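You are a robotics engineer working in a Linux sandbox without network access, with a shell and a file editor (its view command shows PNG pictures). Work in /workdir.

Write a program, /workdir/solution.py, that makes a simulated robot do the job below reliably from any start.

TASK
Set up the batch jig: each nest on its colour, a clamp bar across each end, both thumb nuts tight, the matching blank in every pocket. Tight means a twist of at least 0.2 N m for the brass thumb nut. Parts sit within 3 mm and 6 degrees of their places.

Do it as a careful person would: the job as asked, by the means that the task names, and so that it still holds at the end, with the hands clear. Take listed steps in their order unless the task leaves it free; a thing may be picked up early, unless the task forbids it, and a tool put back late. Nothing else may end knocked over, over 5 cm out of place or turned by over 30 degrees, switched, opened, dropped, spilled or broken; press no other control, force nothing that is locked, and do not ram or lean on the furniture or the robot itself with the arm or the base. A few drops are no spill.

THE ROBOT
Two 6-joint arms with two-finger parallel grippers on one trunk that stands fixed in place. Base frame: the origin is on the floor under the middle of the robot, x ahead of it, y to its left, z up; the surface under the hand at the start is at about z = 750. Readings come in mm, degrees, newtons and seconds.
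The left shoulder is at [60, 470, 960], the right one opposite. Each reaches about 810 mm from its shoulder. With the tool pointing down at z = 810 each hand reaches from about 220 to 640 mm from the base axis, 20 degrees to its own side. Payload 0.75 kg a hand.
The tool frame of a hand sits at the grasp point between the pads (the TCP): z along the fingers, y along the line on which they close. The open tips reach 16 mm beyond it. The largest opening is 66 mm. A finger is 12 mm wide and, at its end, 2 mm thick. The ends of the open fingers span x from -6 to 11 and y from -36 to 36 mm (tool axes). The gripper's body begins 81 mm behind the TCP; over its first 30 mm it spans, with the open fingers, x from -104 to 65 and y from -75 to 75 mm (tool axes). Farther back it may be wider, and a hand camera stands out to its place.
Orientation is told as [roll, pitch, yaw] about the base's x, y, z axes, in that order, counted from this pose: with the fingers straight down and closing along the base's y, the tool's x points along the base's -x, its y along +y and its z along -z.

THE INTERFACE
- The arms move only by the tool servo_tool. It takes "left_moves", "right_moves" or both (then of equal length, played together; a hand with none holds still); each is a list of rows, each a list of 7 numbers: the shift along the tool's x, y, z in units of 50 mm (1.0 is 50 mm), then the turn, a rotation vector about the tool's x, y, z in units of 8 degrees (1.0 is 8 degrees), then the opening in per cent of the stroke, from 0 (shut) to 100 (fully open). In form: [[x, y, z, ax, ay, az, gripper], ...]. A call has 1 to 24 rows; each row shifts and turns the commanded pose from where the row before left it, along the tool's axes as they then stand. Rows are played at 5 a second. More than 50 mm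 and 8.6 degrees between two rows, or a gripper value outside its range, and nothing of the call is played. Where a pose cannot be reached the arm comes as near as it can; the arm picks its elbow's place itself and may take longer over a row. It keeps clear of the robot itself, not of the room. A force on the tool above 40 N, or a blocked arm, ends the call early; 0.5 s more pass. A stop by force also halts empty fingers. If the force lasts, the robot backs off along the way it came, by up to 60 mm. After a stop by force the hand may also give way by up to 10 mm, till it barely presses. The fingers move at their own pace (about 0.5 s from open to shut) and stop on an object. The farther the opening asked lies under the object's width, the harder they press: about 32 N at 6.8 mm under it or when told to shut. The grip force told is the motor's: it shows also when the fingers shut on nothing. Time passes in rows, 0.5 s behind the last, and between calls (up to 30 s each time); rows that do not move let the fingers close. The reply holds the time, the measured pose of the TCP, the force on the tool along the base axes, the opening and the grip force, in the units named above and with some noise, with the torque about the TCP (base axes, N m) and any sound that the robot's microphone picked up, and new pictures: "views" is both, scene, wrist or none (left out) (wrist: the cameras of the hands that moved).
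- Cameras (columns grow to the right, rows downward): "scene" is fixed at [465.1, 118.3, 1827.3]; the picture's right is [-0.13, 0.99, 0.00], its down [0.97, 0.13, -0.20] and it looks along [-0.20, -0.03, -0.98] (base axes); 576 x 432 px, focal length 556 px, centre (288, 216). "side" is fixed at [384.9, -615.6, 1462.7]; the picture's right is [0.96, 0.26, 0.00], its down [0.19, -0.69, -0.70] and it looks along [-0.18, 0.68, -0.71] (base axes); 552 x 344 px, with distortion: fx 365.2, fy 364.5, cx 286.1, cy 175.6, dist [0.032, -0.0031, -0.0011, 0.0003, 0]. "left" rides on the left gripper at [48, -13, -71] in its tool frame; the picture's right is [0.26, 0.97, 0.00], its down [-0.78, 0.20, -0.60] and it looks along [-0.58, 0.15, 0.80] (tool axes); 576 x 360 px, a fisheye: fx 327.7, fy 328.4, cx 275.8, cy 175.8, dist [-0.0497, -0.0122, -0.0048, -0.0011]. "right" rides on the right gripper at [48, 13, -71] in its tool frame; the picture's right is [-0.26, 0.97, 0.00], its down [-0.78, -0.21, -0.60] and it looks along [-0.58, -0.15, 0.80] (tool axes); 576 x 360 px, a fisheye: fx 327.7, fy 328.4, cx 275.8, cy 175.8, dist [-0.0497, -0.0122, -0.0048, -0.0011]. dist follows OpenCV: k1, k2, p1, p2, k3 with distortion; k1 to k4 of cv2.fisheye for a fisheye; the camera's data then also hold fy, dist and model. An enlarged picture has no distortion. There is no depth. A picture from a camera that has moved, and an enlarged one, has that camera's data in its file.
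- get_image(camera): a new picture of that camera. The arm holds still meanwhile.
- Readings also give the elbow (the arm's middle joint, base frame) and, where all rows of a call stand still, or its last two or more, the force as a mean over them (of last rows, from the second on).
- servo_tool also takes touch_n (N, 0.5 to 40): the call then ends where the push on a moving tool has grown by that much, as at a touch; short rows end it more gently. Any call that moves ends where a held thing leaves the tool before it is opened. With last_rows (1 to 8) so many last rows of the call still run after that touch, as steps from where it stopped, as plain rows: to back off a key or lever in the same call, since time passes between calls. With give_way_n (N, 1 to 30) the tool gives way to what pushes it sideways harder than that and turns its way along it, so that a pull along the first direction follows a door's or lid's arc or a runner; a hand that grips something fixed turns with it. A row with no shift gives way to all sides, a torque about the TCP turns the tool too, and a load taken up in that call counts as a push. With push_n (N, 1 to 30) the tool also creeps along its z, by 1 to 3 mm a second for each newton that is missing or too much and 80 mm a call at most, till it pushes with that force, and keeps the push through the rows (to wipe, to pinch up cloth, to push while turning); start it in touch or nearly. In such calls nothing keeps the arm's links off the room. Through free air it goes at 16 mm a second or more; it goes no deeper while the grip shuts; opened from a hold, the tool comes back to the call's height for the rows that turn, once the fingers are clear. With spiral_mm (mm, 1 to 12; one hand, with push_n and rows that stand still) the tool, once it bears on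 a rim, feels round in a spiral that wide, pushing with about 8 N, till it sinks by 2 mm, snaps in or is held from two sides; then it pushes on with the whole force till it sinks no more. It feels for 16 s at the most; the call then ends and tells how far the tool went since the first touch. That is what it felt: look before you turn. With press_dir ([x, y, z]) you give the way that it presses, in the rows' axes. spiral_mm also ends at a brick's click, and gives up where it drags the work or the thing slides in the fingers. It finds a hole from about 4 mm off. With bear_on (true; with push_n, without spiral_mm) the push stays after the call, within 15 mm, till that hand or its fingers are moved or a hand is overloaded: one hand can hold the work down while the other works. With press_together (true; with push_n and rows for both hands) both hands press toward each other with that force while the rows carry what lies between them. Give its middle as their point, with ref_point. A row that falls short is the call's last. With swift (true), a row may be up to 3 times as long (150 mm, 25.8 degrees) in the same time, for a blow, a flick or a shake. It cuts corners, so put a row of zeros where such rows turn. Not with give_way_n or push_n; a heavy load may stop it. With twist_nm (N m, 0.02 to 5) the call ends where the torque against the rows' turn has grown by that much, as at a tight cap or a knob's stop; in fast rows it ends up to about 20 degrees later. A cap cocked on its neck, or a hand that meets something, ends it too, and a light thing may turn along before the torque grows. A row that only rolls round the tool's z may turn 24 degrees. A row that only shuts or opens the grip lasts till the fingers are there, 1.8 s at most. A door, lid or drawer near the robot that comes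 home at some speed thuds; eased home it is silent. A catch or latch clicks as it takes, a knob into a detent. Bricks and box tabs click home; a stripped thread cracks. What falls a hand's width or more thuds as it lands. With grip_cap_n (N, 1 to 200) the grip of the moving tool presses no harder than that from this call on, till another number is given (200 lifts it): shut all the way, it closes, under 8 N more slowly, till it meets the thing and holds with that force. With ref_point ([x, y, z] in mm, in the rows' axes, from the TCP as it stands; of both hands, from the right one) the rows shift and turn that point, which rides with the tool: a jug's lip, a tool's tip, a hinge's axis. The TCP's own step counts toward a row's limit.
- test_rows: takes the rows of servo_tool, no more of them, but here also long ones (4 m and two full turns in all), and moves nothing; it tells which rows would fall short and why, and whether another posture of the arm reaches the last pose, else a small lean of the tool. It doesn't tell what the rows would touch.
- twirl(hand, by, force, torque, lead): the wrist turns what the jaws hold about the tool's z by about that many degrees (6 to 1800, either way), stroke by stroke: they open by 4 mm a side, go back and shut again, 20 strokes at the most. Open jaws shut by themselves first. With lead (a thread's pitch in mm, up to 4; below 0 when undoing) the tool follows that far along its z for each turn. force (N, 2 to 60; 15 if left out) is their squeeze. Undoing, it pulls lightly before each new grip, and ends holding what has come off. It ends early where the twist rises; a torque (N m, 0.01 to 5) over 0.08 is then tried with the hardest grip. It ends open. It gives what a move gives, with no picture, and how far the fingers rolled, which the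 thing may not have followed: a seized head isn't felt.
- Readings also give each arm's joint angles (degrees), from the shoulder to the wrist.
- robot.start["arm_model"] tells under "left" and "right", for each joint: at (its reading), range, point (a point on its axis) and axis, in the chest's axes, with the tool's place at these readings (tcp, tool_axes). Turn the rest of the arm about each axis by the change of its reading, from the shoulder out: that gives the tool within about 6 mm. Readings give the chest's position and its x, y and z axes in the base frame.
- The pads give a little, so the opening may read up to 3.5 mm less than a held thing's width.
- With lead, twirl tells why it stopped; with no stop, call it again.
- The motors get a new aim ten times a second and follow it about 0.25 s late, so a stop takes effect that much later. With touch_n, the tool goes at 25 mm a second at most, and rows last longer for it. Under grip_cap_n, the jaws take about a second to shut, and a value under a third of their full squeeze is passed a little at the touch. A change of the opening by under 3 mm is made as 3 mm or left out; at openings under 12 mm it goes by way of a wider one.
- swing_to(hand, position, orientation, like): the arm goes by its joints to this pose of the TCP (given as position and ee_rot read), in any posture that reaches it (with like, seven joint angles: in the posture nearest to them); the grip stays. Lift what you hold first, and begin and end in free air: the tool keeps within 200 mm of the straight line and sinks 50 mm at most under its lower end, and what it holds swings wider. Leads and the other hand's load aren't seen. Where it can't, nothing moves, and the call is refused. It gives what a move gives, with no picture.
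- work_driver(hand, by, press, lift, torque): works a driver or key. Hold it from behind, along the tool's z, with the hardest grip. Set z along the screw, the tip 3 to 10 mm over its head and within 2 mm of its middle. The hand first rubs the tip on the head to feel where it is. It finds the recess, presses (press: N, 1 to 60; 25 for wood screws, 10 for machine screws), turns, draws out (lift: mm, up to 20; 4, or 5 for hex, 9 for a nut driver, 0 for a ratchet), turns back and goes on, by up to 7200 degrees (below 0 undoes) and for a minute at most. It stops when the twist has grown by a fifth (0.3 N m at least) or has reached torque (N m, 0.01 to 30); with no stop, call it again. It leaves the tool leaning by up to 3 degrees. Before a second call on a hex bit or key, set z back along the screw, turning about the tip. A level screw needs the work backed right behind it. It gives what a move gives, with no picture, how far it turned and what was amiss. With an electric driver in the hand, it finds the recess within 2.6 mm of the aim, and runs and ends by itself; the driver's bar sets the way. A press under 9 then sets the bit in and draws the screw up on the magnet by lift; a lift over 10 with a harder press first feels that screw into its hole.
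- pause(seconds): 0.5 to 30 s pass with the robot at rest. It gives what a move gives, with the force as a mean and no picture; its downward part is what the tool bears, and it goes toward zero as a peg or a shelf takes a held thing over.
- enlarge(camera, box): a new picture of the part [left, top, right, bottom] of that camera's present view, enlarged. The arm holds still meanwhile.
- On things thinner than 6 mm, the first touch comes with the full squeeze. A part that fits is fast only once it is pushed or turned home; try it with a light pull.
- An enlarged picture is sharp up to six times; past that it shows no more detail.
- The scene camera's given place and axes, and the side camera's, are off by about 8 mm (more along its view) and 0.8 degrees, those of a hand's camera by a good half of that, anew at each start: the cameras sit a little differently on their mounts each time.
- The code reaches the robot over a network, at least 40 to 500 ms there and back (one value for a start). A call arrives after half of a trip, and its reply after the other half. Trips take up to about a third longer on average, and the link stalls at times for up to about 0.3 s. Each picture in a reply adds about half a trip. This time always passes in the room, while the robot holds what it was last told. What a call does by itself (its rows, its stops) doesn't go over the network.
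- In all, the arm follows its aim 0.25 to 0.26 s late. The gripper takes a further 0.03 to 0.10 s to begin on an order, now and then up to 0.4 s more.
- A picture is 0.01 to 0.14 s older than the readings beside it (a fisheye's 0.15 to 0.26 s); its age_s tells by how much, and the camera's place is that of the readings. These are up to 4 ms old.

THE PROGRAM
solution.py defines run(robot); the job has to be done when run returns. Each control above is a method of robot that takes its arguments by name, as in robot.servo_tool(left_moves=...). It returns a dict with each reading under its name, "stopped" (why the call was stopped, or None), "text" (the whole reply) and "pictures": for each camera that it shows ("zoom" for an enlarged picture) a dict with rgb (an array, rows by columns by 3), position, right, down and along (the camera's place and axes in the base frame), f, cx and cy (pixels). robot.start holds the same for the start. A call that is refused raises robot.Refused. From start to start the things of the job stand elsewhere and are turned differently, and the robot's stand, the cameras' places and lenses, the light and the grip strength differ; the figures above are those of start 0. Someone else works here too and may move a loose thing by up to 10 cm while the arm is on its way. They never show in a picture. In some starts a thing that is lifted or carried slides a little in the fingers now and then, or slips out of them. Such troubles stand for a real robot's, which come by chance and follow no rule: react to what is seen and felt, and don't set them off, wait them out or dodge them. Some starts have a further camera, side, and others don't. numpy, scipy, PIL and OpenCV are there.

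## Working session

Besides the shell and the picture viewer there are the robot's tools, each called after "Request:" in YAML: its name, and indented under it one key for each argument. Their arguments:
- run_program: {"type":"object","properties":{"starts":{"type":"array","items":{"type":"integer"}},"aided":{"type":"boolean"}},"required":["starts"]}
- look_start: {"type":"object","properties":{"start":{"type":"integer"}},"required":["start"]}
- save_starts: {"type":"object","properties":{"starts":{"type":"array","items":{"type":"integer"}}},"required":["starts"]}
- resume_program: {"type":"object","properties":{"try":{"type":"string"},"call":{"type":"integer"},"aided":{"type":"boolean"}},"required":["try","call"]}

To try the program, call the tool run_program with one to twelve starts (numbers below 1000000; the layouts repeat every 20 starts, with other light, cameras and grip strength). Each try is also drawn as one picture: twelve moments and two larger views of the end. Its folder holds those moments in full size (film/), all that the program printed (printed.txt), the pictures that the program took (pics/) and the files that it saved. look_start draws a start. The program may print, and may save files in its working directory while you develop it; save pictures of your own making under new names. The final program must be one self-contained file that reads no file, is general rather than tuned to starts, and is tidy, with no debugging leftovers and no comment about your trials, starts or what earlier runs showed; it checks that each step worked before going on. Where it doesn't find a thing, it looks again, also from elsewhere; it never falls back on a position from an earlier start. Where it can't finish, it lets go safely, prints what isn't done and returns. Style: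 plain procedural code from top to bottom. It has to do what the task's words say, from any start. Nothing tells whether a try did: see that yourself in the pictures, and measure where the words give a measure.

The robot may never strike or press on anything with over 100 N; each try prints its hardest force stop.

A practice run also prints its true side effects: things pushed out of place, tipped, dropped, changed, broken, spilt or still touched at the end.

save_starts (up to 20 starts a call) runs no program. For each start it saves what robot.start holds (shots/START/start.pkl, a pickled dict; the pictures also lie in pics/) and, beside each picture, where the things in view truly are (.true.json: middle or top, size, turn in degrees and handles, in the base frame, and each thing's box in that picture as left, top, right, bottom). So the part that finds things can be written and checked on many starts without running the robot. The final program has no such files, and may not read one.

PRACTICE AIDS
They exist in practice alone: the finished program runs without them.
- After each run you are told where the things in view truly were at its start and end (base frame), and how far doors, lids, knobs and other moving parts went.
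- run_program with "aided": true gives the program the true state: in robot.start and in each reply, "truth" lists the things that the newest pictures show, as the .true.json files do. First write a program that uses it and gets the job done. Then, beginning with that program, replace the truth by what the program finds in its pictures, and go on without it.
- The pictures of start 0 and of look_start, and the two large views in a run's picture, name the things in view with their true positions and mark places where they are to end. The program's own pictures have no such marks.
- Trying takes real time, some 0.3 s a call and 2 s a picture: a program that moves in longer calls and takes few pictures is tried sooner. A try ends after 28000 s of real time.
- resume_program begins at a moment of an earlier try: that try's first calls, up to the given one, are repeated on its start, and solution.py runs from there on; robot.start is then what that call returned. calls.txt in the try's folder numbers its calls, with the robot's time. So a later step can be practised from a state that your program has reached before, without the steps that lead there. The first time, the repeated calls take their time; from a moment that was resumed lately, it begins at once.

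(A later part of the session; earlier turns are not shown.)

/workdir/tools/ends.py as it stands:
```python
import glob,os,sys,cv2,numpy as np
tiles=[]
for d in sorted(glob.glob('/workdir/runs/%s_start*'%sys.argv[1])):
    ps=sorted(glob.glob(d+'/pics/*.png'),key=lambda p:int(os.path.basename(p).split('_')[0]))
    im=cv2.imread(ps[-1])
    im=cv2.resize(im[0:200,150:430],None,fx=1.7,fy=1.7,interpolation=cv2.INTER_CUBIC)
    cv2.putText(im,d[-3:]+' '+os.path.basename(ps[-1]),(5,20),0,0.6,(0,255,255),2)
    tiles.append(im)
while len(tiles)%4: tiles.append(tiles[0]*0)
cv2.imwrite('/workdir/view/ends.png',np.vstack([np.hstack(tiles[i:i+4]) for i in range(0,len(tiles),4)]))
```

Request:
run_program:
  starts: [801,802,804,805,806,810,812,813,814,817,818,819]
  aided: false

```text
start 801: the program ran to its end; ended at 1067 s after 924 calls; force stops 0; side effects: none; picture: runs/047_start801/film.png
truly, at the start (base frame, mm): jig plate middle [440.0, 140.0, 771.0], turned -90.0 degrees; red nest middle [409.0, 384.0, 755.0], turned 8.0 degrees; brass seal middle [327.0, -40.0, 762.0], turned 34.0 degrees; brass seal middle [499.0, -139.0, 762.0], turned 53.0 degrees; brass seal middle [345.0, -177.0, 762.0], turned 103.0 degrees; blue nest middle [388.0, 463.0, 755.0], turned -1.0 degrees; aluminium cube middle [325.0, 119.0, 762.0], turned 9.0 degrees; aluminium cube middle [315.0, -95.0, 762.0], turned 129.0 degrees; aluminium cube middle [411.0, -31.0, 762.0], turned 81.0 degrees; green nest middle [420.0, 312.0, 755.0], turned 0.0 degrees; copper hexagon middle [312.0, 254.0, 762.0], turned -27.0 degrees; copper hexagon middle [408.0, -111.0, 762.0], turned 160.0 degrees; copper hexagon middle [361.0, -264.0, 762.0], turned 65.0 degrees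; clamp bar middle [466.0, -194.0, 755.0], turned 7.0 degrees; clamp bar middle [463.0, -295.0, 755.0], turned 44.0 degrees; brass thumb nut middle [289.0, -144.0, 760.0], turned -163.0 degrees
truly, at the end (base frame, mm): jig plate middle [440.0, 140.0, 771.0], turned -90.0 degrees; red nest middle [394.0, 140.0, 769.0], turned 90.0 degrees; brass seal middle [394.0, 187.0, 776.0], turned -20.0 degrees; brass seal middle [394.0, 94.0, 776.0], turned 118.0 degrees; brass seal middle [395.0, 140.0, 776.0], turned 61.0 degrees; blue nest middle [440.0, 140.0, 769.0], turned -90.0 degrees; aluminium cube middle [440.0, 187.0, 776.0], turned 0.0 degrees; aluminium cube middle [439.0, 93.0, 776.0], turned 89.0 degrees; aluminium cube middle [440.0, 140.0, 776.0], turned 90.0 degrees; green nest middle [485.0, 140.0, 769.0], turned -90.0 degrees; copper hexagon middle [485.0, 187.0, 776.0], turned -90.0 degrees; copper hexagon middle [485.0, 140.0, 776.0], turned -90.0 degrees; copper hexagon middle [485.0, 93.0, 776.0], turned 90.0 degrees; clamp bar middle [439.0, 224.0, 779.0], turned 180.0 degrees; clamp bar middle [440.0, 56.0, 779.0], turned -180.0 degrees; brass thumb nut middle [440.0, 224.0, 794.0], turned 63.0 degrees
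Looking again: the fingers missed the red nest
The jig is set up.

start 802: the program ran to its end; ended at 1128 s after 994 calls; force stops 0; side effects: none; picture: runs/047_start802/film.png
truly, at the start (base frame, mm): jig plate middle [490.0, 190.0, 771.0], turned -90.0 degrees; red nest middle [472.0, 430.0, 755.0], turned 7.0 degrees; brass seal middle [356.0, 162.0, 762.0], turned -42.0 degrees; brass seal middle [415.0, -126.0, 762.0], turned -73.0 degrees; brass seal middle [485.0, -41.0, 762.0], turned 176.0 degrees; blue nest middle [468.0, 509.0, 755.0], turned -6.0 degrees; aluminium cube middle [429.0, -42.0, 762.0], turned 129.0 degrees; aluminium cube middle [480.0, -251.0, 762.0], turned 135.0 degrees; aluminium cube middle [363.0, 211.0, 762.0], turned -178.0 degrees; green nest middle [458.0, 349.0, 755.0], turned 3.0 degrees; copper hexagon middle [531.0, -42.0, 762.0], turned 94.0 degrees; copper hexagon middle [500.0, 14.0, 762.0], turned 37.0 degrees; copper hexagon middle [526.0, -277.0, 762.0], turned 96.0 degrees; clamp bar middle [519.0, -119.0, 755.0], turned -2.0 degrees; clamp bar middle [472.0, -182.0, 755.0], turned -8.0 degrees; brass thumb nut middle [380.0, 67.0, 760.0], turned -103.0 degrees
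truly, at the end (base frame, mm): jig plate middle [490.0, 190.0, 771.0], turned -90.0 degrees; red nest middle [445.0, 190.0, 769.0], turned -90.0 degrees; brass seal middle [445.0, 237.0, 776.0], turned -61.0 degrees; brass seal middle [445.0, 190.0, 776.0], turned -31.0 degrees; brass seal middle [446.0, 143.0, 777.0], turned 137.0 degrees; blue nest middle [490.0, 190.0, 769.0], turned -90.0 degrees; aluminium cube middle [490.0, 143.0, 776.0], turned 90.0 degrees; aluminium cube middle [491.0, 190.0, 776.0], turned -180.0 degrees; aluminium cube middle [491.0, 237.0, 776.0], turned 180.0 degrees; green nest middle [535.0, 190.0, 769.0], turned -90.0 degrees; copper hexagon middle [535.0, 190.0, 776.0], turned 90.0 degrees; copper hexagon middle [535.0, 238.0, 776.0], turned 150.0 degrees; copper hexagon middle [534.0, 143.0, 776.0], turned 90.0 degrees; clamp bar middle [490.0, 106.0, 779.0], turned -180.0 degrees; clamp bar middle [490.0, 274.0, 779.0], turned 180.0 degrees; brass thumb nut middle [490.0, 274.0, 794.0], turned -104.0 degrees
Looking again: the left arm was stopped in row 5 (left hand): the held thing left the tool; the commanded pose is now the measured one
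The jig is set up.

start 804: the program ran to its end; ended at 1018 s after 881 calls; force stops 0; side effects: none; picture: runs/047_start804/film.png
truly, at the start (base frame, mm): jig plate middle [390.0, 90.0, 771.0], turned -90.0 degrees; red nest middle [345.0, 332.0, 755.0], turned 1.0 degrees; brass seal middle [266.0, 188.0, 762.0], turned -175.0 degrees; brass seal middle [436.0, -61.0, 762.0], turned -156.0 degrees; brass seal middle [395.0, -283.0, 762.0], turned 0.0 degrees; blue nest middle [362.0, 415.0, 755.0], turned 9.0 degrees; aluminium cube middle [268.0, -157.0, 762.0], turned 114.0 degrees; aluminium cube middle [260.0, -359.0, 762.0], turned -161.0 degrees; aluminium cube middle [269.0, -81.0, 762.0], turned 37.0 degrees; green nest middle [367.0, 244.0, 755.0], turned 1.0 degrees; copper hexagon middle [317.0, -163.0, 762.0], turned -21.0 degrees; copper hexagon middle [274.0, 48.0, 762.0], turned -92.0 degrees; copper hexagon middle [452.0, -211.0, 762.0], turned 100.0 degrees; clamp bar middle [386.0, -174.0, 755.0], turned -103.0 degrees; clamp bar middle [346.0, -417.0, 755.0], turned -177.0 degrees; brass thumb nut middle [321.0, -262.0, 760.0], turned -126.0 degrees
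truly, at the end (base frame, mm): jig plate middle [390.0, 90.0, 771.0], turned -90.0 degrees; red nest middle [344.0, 90.0, 769.0], turned -90.0 degrees; brass seal middle [345.0, 137.0, 776.0], turned -180.0 degrees; brass seal middle [345.0, 90.0, 776.0], turned -161.0 degrees; brass seal middle [345.0, 43.0, 776.0], turned -55.0 degrees; blue nest middle [390.0, 89.0, 769.0], turned -90.0 degrees; aluminium cube middle [389.0, 42.0, 776.0], turned 0.0 degrees; aluminium cube middle [390.0, 90.0, 776.0], turned 90.0 degrees; aluminium cube middle [389.0, 136.0, 776.0], turned 0.0 degrees; green nest middle [435.0, 90.0, 769.0], turned -90.0 degrees; copper hexagon middle [435.0, 90.0, 776.0], turned 150.0 degrees; copper hexagon middle [435.0, 137.0, 776.0], turned -90.0 degrees; copper hexagon middle [436.0, 43.0, 776.0], turned -150.0 degrees; clamp bar middle [390.0, 6.0, 779.0], turned 180.0 degrees; clamp bar middle [390.0, 174.0, 779.0], turned -180.0 degrees; brass thumb nut middle [390.0, 174.0, 794.0], turned -99.0 degrees
The jig is set up.

start 805: the program ran to its end; ended at 1511 s after 1231 calls; force stops 0; side effects: none; picture: runs/047_start805/film.png
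truly, at the start (base frame, mm): jig plate middle [540.0, 40.0, 771.0], turned -90.0 degrees; red nest middle [528.0, 290.0, 755.0], turned 1.0 degrees; brass seal middle [546.0, -190.0, 762.0], turned 145.0 degrees; brass seal middle [415.0, 142.0, 762.0], turned -108.0 degrees; brass seal middle [467.0, -175.0, 762.0], turned 37.0 degrees; blue nest middle [502.0, 377.0, 755.0], turned 176.0 degrees; aluminium cube middle [415.0, -17.0, 762.0], turned -13.0 degrees; aluminium cube middle [439.0, -274.0, 762.0], turned -36.0 degrees; aluminium cube middle [413.0, 57.0, 762.0], turned -11.0 degrees; green nest middle [511.0, 209.0, 755.0], turned -1.0 degrees; copper hexagon middle [583.0, -486.0, 762.0], turned 24.0 degrees; copper hexagon middle [399.0, -95.0, 762.0], turned 166.0 degrees; copper hexagon middle [494.0, -246.0, 762.0], turned -3.0 degrees; clamp bar middle [526.0, -332.0, 755.0], turned -5.0 degrees; clamp bar middle [465.0, -388.0, 755.0], turned -179.0 degrees; brass thumb nut middle [414.0, -174.0, 760.0], turned -156.0 degrees
truly, at the end (base frame, mm): jig plate middle [540.0, 40.0, 771.0], turned -90.0 degrees; red nest middle [495.0, 40.0, 769.0], turned 90.0 degrees; brass seal middle [495.0, -7.0, 776.0], turned -142.0 degrees; brass seal middle [495.0, 86.0, 776.0], turned -111.0 degrees; brass seal middle [495.0, 40.0, 777.0], turned -51.0 degrees; blue nest middle [540.0, 40.0, 769.0], turned -90.0 degrees; aluminium cube middle [540.0, 87.0, 776.0], turned 1.0 degrees; aluminium cube middle [541.0, -7.0, 776.0], turned -90.0 degrees; aluminium cube middle [540.0, 41.0, 776.0], turned 90.0 degrees; green nest middle [584.0, 39.0, 769.0], turned -90.0 degrees; copper hexagon middle [584.0, 39.0, 776.0], turned 90.0 degrees; copper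 hexagon middle [584.0, -8.0, 776.0], turned 150.0 degrees; copper hexagon middle [584.0, 86.0, 776.0], turned 90.0 degrees; clamp bar middle [540.0, 124.0, 779.0], turned -180.0 degrees; clamp bar middle [540.0, -44.0, 779.0], turned 0.0 degrees; brass thumb nut middle [540.0, 124.0, 794.0], turned -152.0 degrees
Looking again: something is in the way of the fingers at the green nest
Looking again: the right arm was stopped in row 8 (right hand): the held thing left the tool; the commanded pose is now the measured one
The jig is set up.

start 806: the program ran to its end; ended at 1265 s after 979 calls; force stops 0; side effects: none; picture: runs/047_start806/film.png
truly, at the start (base frame, mm): jig plate middle [469.0, 116.0, 771.0], turned 2.0 degrees; red nest middle [455.0, 335.0, 755.0], turned -7.0 degrees; brass seal middle [418.0, -68.0, 762.0], turned -79.0 degrees; brass seal middle [385.0, -340.0, 762.0], turned 84.0 degrees; brass seal middle [561.0, -76.0, 762.0], turned -124.0 degrees; blue nest middle [444.0, 431.0, 755.0], turned 2.0 degrees; aluminium cube middle [410.0, -113.0, 762.0], turned -178.0 degrees; aluminium cube middle [361.0, -89.0, 762.0], turned 17.0 degrees; aluminium cube middle [556.0, -12.0, 762.0], turned -40.0 degrees; green nest middle [457.0, 237.0, 755.0], turned 1.0 degrees; copper hexagon middle [443.0, -178.0, 762.0], turned -109.0 degrees; copper hexagon middle [492.0, -118.0, 762.0], turned 67.0 degrees; copper hexagon middle [523.0, -183.0, 762.0], turned -118.0 degrees; clamp bar middle [418.0, -255.0, 755.0], turned -10.0 degrees; clamp bar middle [550.0, -397.0, 755.0], turned -122.0 degrees; brass thumb nut middle [356.0, -192.0, 760.0], turned -21.0 degrees
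truly, at the end (base frame, mm): jig plate middle [469.0, 115.0, 771.0], turned 2.0 degrees; red nest middle [470.0, 70.0, 769.0], turned 2.0 degrees; brass seal middle [517.0, 71.0, 776.0], turned -40.0 degrees; brass seal middle [470.0, 70.0, 776.0], turned -22.0 degrees; brass seal middle [423.0, 68.0, 776.0], turned -128.0 degrees; blue nest middle [468.0, 115.0, 769.0], turned 2.0 degrees; aluminium cube middle [468.0, 115.0, 776.0], turned 92.0 degrees; aluminium cube middle [515.0, 117.0, 776.0], turned 93.0 degrees; aluminium cube middle [421.0, 113.0, 776.0], turned 93.0 degrees; green nest middle [467.0, 160.0, 769.0], turned 2.0 degrees; copper hexagon middle [467.0, 160.0, 776.0], turned -58.0 degrees; copper hexagon middle [421.0, 158.0, 776.0], turned 62.0 degrees; copper hexagon middle [514.0, 162.0, 776.0], turned -117.0 degrees; clamp bar middle [553.0, 118.0, 779.0], turned -88.0 degrees; clamp bar middle [385.0, 113.0, 779.0], turned -88.0 degrees; brass thumb nut middle [553.0, 118.0, 794.0], turned 8.0 degrees
The jig is set up.

start 810: the program ran to its end; ended at 1070 s after 820 calls; force stops 0; side effects: none; picture: runs/047_start810/film.png
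truly, at the start (base frame, mm): jig plate middle [390.0, 90.0, 771.0], turned -90.0 degrees; red nest middle [370.0, 333.0, 755.0], turned 0.0 degrees; brass seal middle [258.0, 137.0, 762.0], turned -145.0 degrees; brass seal middle [418.0, -67.0, 762.0], turned 53.0 degrees; brass seal middle [439.0, -179.0, 762.0], turned -86.0 degrees; blue nest middle [362.0, 393.0, 755.0], turned 1.0 degrees; aluminium cube middle [354.0, -91.0, 762.0], turned -163.0 degrees; aluminium cube middle [407.0, -126.0, 762.0], turned -118.0 degrees; aluminium cube middle [321.0, -166.0, 762.0], turned -111.0 degrees; green nest middle [362.0, 266.0, 755.0], turned 6.0 degrees; copper hexagon middle [308.0, -269.0, 762.0], turned -85.0 degrees; copper hexagon middle [264.0, 78.0, 762.0], turned 90.0 degrees; copper hexagon middle [261.0, 6.0, 762.0], turned -139.0 degrees; clamp bar middle [416.0, -239.0, 755.0], turned -3.0 degrees; clamp bar middle [325.0, -412.0, 755.0], turned -73.0 degrees; brass thumb nut middle [309.0, -88.0, 760.0], turned -85.0 degrees
truly, at the end (base frame, mm): jig plate middle [390.0, 90.0, 771.0], turned -90.0 degrees; red nest middle [344.0, 91.0, 769.0], turned -90.0 degrees; brass seal middle [345.0, 137.0, 776.0], turned -135.0 degrees; brass seal middle [345.0, 91.0, 776.0], turned 44.0 degrees; brass seal middle [344.0, 44.0, 776.0], turned -55.0 degrees; blue nest middle [389.0, 90.0, 769.0], turned -90.0 degrees; aluminium cube middle [389.0, 137.0, 776.0], turned -180.0 degrees; aluminium cube middle [389.0, 43.0, 776.0], turned 90.0 degrees; aluminium cube middle [389.0, 90.0, 776.0], turned 90.0 degrees; green nest middle [435.0, 90.0, 769.0], turned -90.0 degrees; copper hexagon middle [435.0, 43.0, 776.0], turned 90.0 degrees; copper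 hexagon middle [435.0, 91.0, 776.0], turned 29.0 degrees; copper hexagon middle [435.0, 137.0, 776.0], turned -151.0 degrees; clamp bar middle [389.0, 6.0, 779.0], turned 0.0 degrees; clamp bar middle [390.0, 174.0, 779.0], turned 180.0 degrees; brass thumb nut middle [390.0, 174.0, 794.0], turned -57.0 degrees
The jig is set up.

start 812: the program ran to its end; ended at 1273 s after 820 calls; force stops 0; side effects: none; picture: runs/047_start812/film.png
truly, at the start (base frame, mm): jig plate middle [313.0, 148.0, 771.0], turned -88.0 degrees; red nest middle [320.0, 375.0, 755.0], turned -2.0 degrees; brass seal middle [206.0, -155.0, 762.0], turned -154.0 degrees; brass seal middle [392.0, -138.0, 762.0], turned -176.0 degrees; brass seal middle [227.0, -257.0, 762.0], turned 129.0 degrees; blue nest middle [320.0, 447.0, 755.0], turned 4.0 degrees; aluminium cube middle [391.0, -22.0, 762.0], turned -9.0 degrees; aluminium cube middle [344.0, -36.0, 762.0], turned 109.0 degrees; aluminium cube middle [224.0, -50.0, 762.0], turned -29.0 degrees; green nest middle [320.0, 312.0, 755.0], turned 0.0 degrees; copper hexagon middle [299.0, -76.0, 762.0], turned -84.0 degrees; copper hexagon middle [292.0, -7.0, 762.0], turned -66.0 degrees; copper hexagon middle [378.0, -87.0, 762.0], turned 149.0 degrees; clamp bar middle [358.0, -184.0, 755.0], turned 3.0 degrees; clamp bar middle [355.0, -249.0, 755.0], turned 150.0 degrees; brass thumb nut middle [293.0, -127.0, 760.0], turned 175.0 degrees
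truly, at the end (base frame, mm): jig plate middle [312.0, 148.0, 771.0], turned -88.0 degrees; red nest middle [267.0, 146.0, 769.0], turned -88.0 degrees; brass seal middle [267.0, 147.0, 777.0], turned 98.0 degrees; brass seal middle [266.0, 194.0, 776.0], turned -102.0 degrees; brass seal middle [269.0, 100.0, 776.0], turned 12.0 degrees; blue nest middle [312.0, 147.0, 769.0], turned -88.0 degrees; aluminium cube middle [310.0, 194.0, 776.0], turned 92.0 degrees; aluminium cube middle [312.0, 147.0, 776.0], turned -178.0 degrees; aluminium cube middle [314.0, 100.0, 776.0], turned 91.0 degrees; green nest middle [358.0, 150.0, 769.0], turned -88.0 degrees; copper hexagon middle [357.0, 149.0, 776.0], turned -88.0 degrees; copper hexagon middle [357.0, 197.0, 776.0], turned -88.0 degrees; copper hexagon middle [359.0, 103.0, 776.0], turned 93.0 degrees; clamp bar middle [309.0, 232.0, 779.0], turned 2.0 degrees; clamp bar middle [315.0, 63.0, 779.0], turned 2.0 degrees; brass thumb nut middle [310.0, 232.0, 794.0], turned 32.0 degrees
The jig is set up.

start 813: the program ran to its end; ended at 1214 s after 946 calls; force stops 0; side effects: none; picture: runs/047_start813/film.png
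truly, at the start (base frame, mm): jig plate middle [440.0, 90.0, 771.0], turned -90.0 degrees; red nest middle [405.0, 322.0, 755.0], turned 0.0 degrees; brass seal middle [318.0, 192.0, 762.0], turned 24.0 degrees; brass seal middle [329.0, -121.0, 762.0], turned 106.0 degrees; brass seal middle [310.0, 19.0, 762.0], turned 130.0 degrees; blue nest middle [426.0, 408.0, 755.0], turned -8.0 degrees; aluminium cube middle [324.0, -223.0, 762.0], turned 94.0 degrees; aluminium cube middle [495.0, -112.0, 762.0], turned -103.0 degrees; aluminium cube middle [507.0, -352.0, 762.0], turned 45.0 degrees; green nest middle [442.0, 251.0, 755.0], turned 2.0 degrees; copper hexagon middle [389.0, -104.0, 762.0], turned -128.0 degrees; copper hexagon middle [321.0, -35.0, 762.0], turned -159.0 degrees; copper hexagon middle [388.0, -165.0, 762.0], turned 125.0 degrees; clamp bar middle [457.0, -242.0, 755.0], turned 3.0 degrees; clamp bar middle [378.0, -387.0, 755.0], turned -82.0 degrees; brass thumb nut middle [482.0, -189.0, 760.0], turned 84.0 degrees
truly, at the end (base frame, mm): jig plate middle [440.0, 90.0, 771.0], turned -90.0 degrees; red nest middle [395.0, 90.0, 769.0], turned -90.0 degrees; brass seal middle [394.0, 42.0, 776.0], turned 42.0 degrees; brass seal middle [395.0, 90.0, 776.0], turned -148.0 degrees; brass seal middle [395.0, 137.0, 776.0], turned 142.0 degrees; blue nest middle [440.0, 90.0, 769.0], turned -90.0 degrees; aluminium cube middle [439.0, 44.0, 776.0], turned -90.0 degrees; aluminium cube middle [440.0, 138.0, 776.0], turned -90.0 degrees; aluminium cube middle [440.0, 91.0, 776.0], turned 90.0 degrees; green nest middle [485.0, 90.0, 769.0], turned 90.0 degrees; copper hexagon middle [485.0, 137.0, 776.0], turned -30.0 degrees; copper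 hexagon middle [485.0, 43.0, 776.0], turned -91.0 degrees; copper hexagon middle [485.0, 90.0, 776.0], turned 90.0 degrees; clamp bar middle [440.0, 174.0, 779.0], turned 0.0 degrees; clamp bar middle [440.0, 6.0, 779.0], turned 0.0 degrees; brass thumb nut middle [440.0, 6.0, 794.0], turned 82.0 degrees
Looking again: the bar is not where it was
The jig is set up.

start 814: the program ran to its end; ended at 1019 s after 872 calls; force stops 0; side effects: none; picture: runs/047_start814/film.png
truly, at the start (base frame, mm): jig plate middle [340.0, 190.0, 771.0], turned -90.0 degrees; red nest middle [311.0, 439.0, 755.0], turned -2.0 degrees; brass seal middle [228.0, 231.0, 762.0], turned -12.0 degrees; brass seal middle [254.0, -27.0, 762.0], turned 107.0 degrees; brass seal middle [306.0, 40.0, 762.0], turned 171.0 degrees; blue nest middle [322.0, 523.0, 755.0], turned -2.0 degrees; aluminium cube middle [387.0, -262.0, 762.0], turned -56.0 degrees; aluminium cube middle [213.0, 104.0, 762.0], turned -40.0 degrees; aluminium cube middle [235.0, 34.0, 762.0], turned -155.0 degrees; green nest middle [301.0, 363.0, 755.0], turned 0.0 degrees; copper hexagon middle [382.0, -160.0, 762.0], turned -1.0 degrees; copper hexagon middle [225.0, -83.0, 762.0], turned 17.0 degrees; copper hexagon middle [391.0, -10.0, 762.0], turned 33.0 degrees; clamp bar middle [327.0, -91.0, 755.0], turned 106.0 degrees; clamp bar middle [222.0, -247.0, 755.0], turned -76.0 degrees; brass thumb nut middle [332.0, -229.0, 760.0], turned 87.0 degrees
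truly, at the end (base frame, mm): jig plate middle [339.0, 190.0, 771.0], turned -90.0 degrees; red nest middle [294.0, 190.0, 769.0], turned -90.0 degrees; brass seal middle [294.0, 143.0, 776.0], turned -45.0 degrees; brass seal middle [294.0, 236.0, 776.0], turned 105.0 degrees; brass seal middle [294.0, 190.0, 776.0], turned 90.0 degrees; blue nest middle [339.0, 189.0, 769.0], turned -90.0 degrees; aluminium cube middle [340.0, 142.0, 776.0], turned 90.0 degrees; aluminium cube middle [339.0, 189.0, 776.0], turned 0.0 degrees; aluminium cube middle [340.0, 236.0, 776.0], turned -90.0 degrees; green nest middle [384.0, 190.0, 769.0], turned -90.0 degrees; copper hexagon middle [385.0, 143.0, 776.0], turned -30.0 degrees; copper hexagon middle [385.0, 190.0, 776.0], turned -30.0 degrees; copper hexagon middle [385.0, 237.0, 776.0], turned -150.0 degrees; clamp bar middle [339.0, 274.0, 779.0], turned 0.0 degrees; clamp bar middle [339.0, 106.0, 779.0], turned 0.0 degrees; brass thumb nut middle [339.0, 106.0, 794.0], turned -171.0 degrees
Looking again: the bar is not where it was
The jig is set up.

start 817: the program ran to its end; ended at 1040 s after 882 calls; force stops 0; side effects: none; picture: runs/047_start817/film.png
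truly, at the start (base frame, mm): jig plate middle [363.0, 38.0, 771.0], turned -3.0 degrees; red nest middle [354.0, 273.0, 755.0], turned 0.0 degrees; brass seal middle [361.0, -95.0, 762.0], turned 108.0 degrees; brass seal middle [419.0, -183.0, 762.0], turned 104.0 degrees; brass seal middle [352.0, -219.0, 762.0], turned 81.0 degrees; blue nest middle [380.0, 366.0, 755.0], turned 1.0 degrees; aluminium cube middle [291.0, -78.0, 762.0], turned -28.0 degrees; aluminium cube middle [300.0, -359.0, 762.0], turned -4.0 degrees; aluminium cube middle [452.0, -124.0, 762.0], turned -35.0 degrees; green nest middle [365.0, 167.0, 755.0], turned -2.0 degrees; copper hexagon middle [281.0, -216.0, 762.0], turned 117.0 degrees; copper hexagon middle [291.0, -152.0, 762.0], turned 96.0 degrees; copper hexagon middle [312.0, -298.0, 762.0], turned 104.0 degrees; clamp bar middle [414.0, -270.0, 755.0], turned 8.0 degrees; clamp bar middle [310.0, -419.0, 755.0], turned -14.0 degrees; brass thumb nut middle [260.0, -274.0, 760.0], turned -144.0 degrees
truly, at the end (base frame, mm): jig plate middle [363.0, 38.0, 771.0], turned -3.0 degrees; red nest middle [361.0, -7.0, 769.0], turned -3.0 degrees; brass seal middle [361.0, -7.0, 776.0], turned 109.0 degrees; brass seal middle [408.0, -10.0, 776.0], turned -151.0 degrees; brass seal middle [314.0, -4.0, 776.0], turned 89.0 degrees; blue nest middle [363.0, 38.0, 769.0], turned -3.0 degrees; aluminium cube middle [410.0, 35.0, 776.0], turned -3.0 degrees; aluminium cube middle [364.0, 39.0, 776.0], turned 177.0 degrees; aluminium cube middle [316.0, 41.0, 776.0], turned -93.0 degrees; green nest middle [366.0, 83.0, 769.0], turned -3.0 degrees; copper hexagon middle [319.0, 86.0, 776.0], turned -2.0 degrees; copper hexagon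 middle [413.0, 80.0, 776.0], turned -3.0 degrees; copper hexagon middle [366.0, 83.0, 776.0], turned -4.0 degrees; clamp bar middle [447.0, 33.0, 779.0], turned -94.0 degrees; clamp bar middle [279.0, 42.0, 779.0], turned -94.0 degrees; brass thumb nut middle [279.0, 43.0, 794.0], turned 172.0 degrees
Looking again: the seal is not where it was
The jig is set up.

start 818: the program ran to its end; ended at 1194 s after 922 calls; force stops 0; side effects: none; picture: runs/047_start818/film.png
truly, at the start (base frame, mm): jig plate middle [440.0, 140.0, 771.0], turned -90.0 degrees; red nest middle [421.0, 378.0, 755.0], turned -6.0 degrees; brass seal middle [373.0, -25.0, 762.0], turned 96.0 degrees; brass seal middle [300.0, -207.0, 762.0], turned -108.0 degrees; brass seal middle [504.0, -54.0, 762.0], turned 169.0 degrees; blue nest middle [428.0, 451.0, 755.0], turned 2.0 degrees; aluminium cube middle [358.0, -347.0, 762.0], turned 104.0 degrees; aluminium cube middle [313.0, 3.0, 762.0], turned -139.0 degrees; aluminium cube middle [311.0, 217.0, 762.0], turned 56.0 degrees; green nest middle [390.0, 308.0, 755.0], turned -1.0 degrees; copper hexagon middle [356.0, -83.0, 762.0], turned -172.0 degrees; copper hexagon middle [334.0, -295.0, 762.0], turned -167.0 degrees; copper hexagon middle [482.0, -127.0, 762.0], turned -100.0 degrees; clamp bar middle [466.0, -199.0, 755.0], turned 0.0 degrees; clamp bar middle [361.0, -145.0, 755.0], turned -10.0 degrees; brass thumb nut middle [315.0, 65.0, 760.0], turned 82.0 degrees
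truly, at the end (base frame, mm): jig plate middle [440.0, 140.0, 771.0], turned -90.0 degrees; red nest middle [395.0, 140.0, 769.0], turned -90.0 degrees; brass seal middle [395.0, 187.0, 776.0], turned 129.0 degrees; brass seal middle [395.0, 140.0, 776.0], turned -89.0 degrees; brass seal middle [395.0, 93.0, 776.0], turned -160.0 degrees; blue nest middle [439.0, 139.0, 769.0], turned -90.0 degrees; aluminium cube middle [440.0, 140.0, 776.0], turned 180.0 degrees; aluminium cube middle [439.0, 186.0, 776.0], turned 180.0 degrees; aluminium cube middle [439.0, 93.0, 776.0], turned -90.0 degrees; green nest middle [485.0, 140.0, 769.0], turned -90.0 degrees; copper hexagon middle [484.0, 187.0, 776.0], turned -30.0 degrees; copper hexagon middle [485.0, 140.0, 776.0], turned -150.0 degrees; copper hexagon middle [485.0, 93.0, 776.0], turned -90.0 degrees; clamp bar middle [440.0, 223.0, 779.0], turned 180.0 degrees; clamp bar middle [440.0, 56.0, 779.0], turned -180.0 degrees; brass thumb nut middle [440.0, 224.0, 794.0], turned 99.0 degrees
The jig is set up.

start 819: the program ran to its end; ended at 1355 s after 868 calls; force stops 0; side effects: none; picture: runs/047_start819/film.png
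truly, at the start (base frame, mm): jig plate middle [490.0, -10.0, 771.0], turned -90.0 degrees; red nest middle [442.0, 235.0, 755.0], turned 4.0 degrees; brass seal middle [362.0, -44.0, 762.0], turned -93.0 degrees; brass seal middle [403.0, -365.0, 762.0], turned -108.0 degrees; brass seal middle [499.0, -528.0, 762.0], turned 42.0 degrees; blue nest middle [458.0, 321.0, 755.0], turned 6.0 degrees; aluminium cube middle [347.0, 72.0, 762.0], turned 130.0 degrees; aluminium cube middle [427.0, -199.0, 762.0], turned -32.0 degrees; aluminium cube middle [364.0, -218.0, 762.0], turned 3.0 degrees; green nest middle [462.0, 163.0, 755.0], turned -1.0 degrees; copper hexagon middle [367.0, -438.0, 762.0], turned 172.0 degrees; copper hexagon middle [449.0, -272.0, 762.0], turned -14.0 degrees; copper hexagon middle [541.0, -196.0, 762.0], turned 100.0 degrees; clamp bar middle [510.0, -347.0, 755.0], turned -5.0 degrees; clamp bar middle [512.0, -390.0, 755.0], turned -4.0 degrees; brass thumb nut middle [375.0, -148.0, 760.0], turned -62.0 degrees
truly, at the end (base frame, mm): jig plate middle [490.0, -10.0, 771.0], turned -90.0 degrees; red nest middle [445.0, -10.0, 769.0], turned 90.0 degrees; brass seal middle [445.0, -57.0, 776.0], turned -94.0 degrees; brass seal middle [445.0, -9.0, 776.0], turned 1.0 degrees; brass seal middle [445.0, 37.0, 776.0], turned -122.0 degrees; blue nest middle [490.0, -10.0, 769.0], turned 90.0 degrees; aluminium cube middle [491.0, 37.0, 776.0], turned -91.0 degrees; aluminium cube middle [490.0, -10.0, 776.0], turned 90.0 degrees; aluminium cube middle [490.0, -57.0, 776.0], turned -1.0 degrees; green nest middle [535.0, -10.0, 769.0], turned -90.0 degrees; copper hexagon middle [535.0, -10.0, 776.0], turned 89.0 degrees; copper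 hexagon middle [535.0, 37.0, 776.0], turned 90.0 degrees; copper hexagon middle [535.0, -56.0, 776.0], turned -150.0 degrees; clamp bar middle [491.0, 74.0, 779.0], turned 0.0 degrees; clamp bar middle [489.0, -94.0, 779.0], turned 0.0 degrees; brass thumb nut middle [490.0, -94.0, 794.0], turned -67.0 degrees
The jig is set up.
```

```bash
cd /workdir; cmp solution.py dev/jig_047.py && echo "solution = jig_047"; python tools/ends.py 047; cat runs/047_*/printed.txt | sort | uniq -c
```

```text
solution = jig_047
      1 Looking again: something is in the way of the fingers at the green nest
      2 Looking again: the bar is not where it was
      1 Looking again: the fingers missed the red nest
      1 Looking again: the left arm was stopped in row 5 (left hand): the held thing left the tool; the commanded pose is now the measured one
      1 Looking again: the right arm was stopped in row 8 (right hand): the held thing left the tool; the commanded pose is now the measured one
      1 Looking again: the seal is not where it was
     12 The jig is set up.
```

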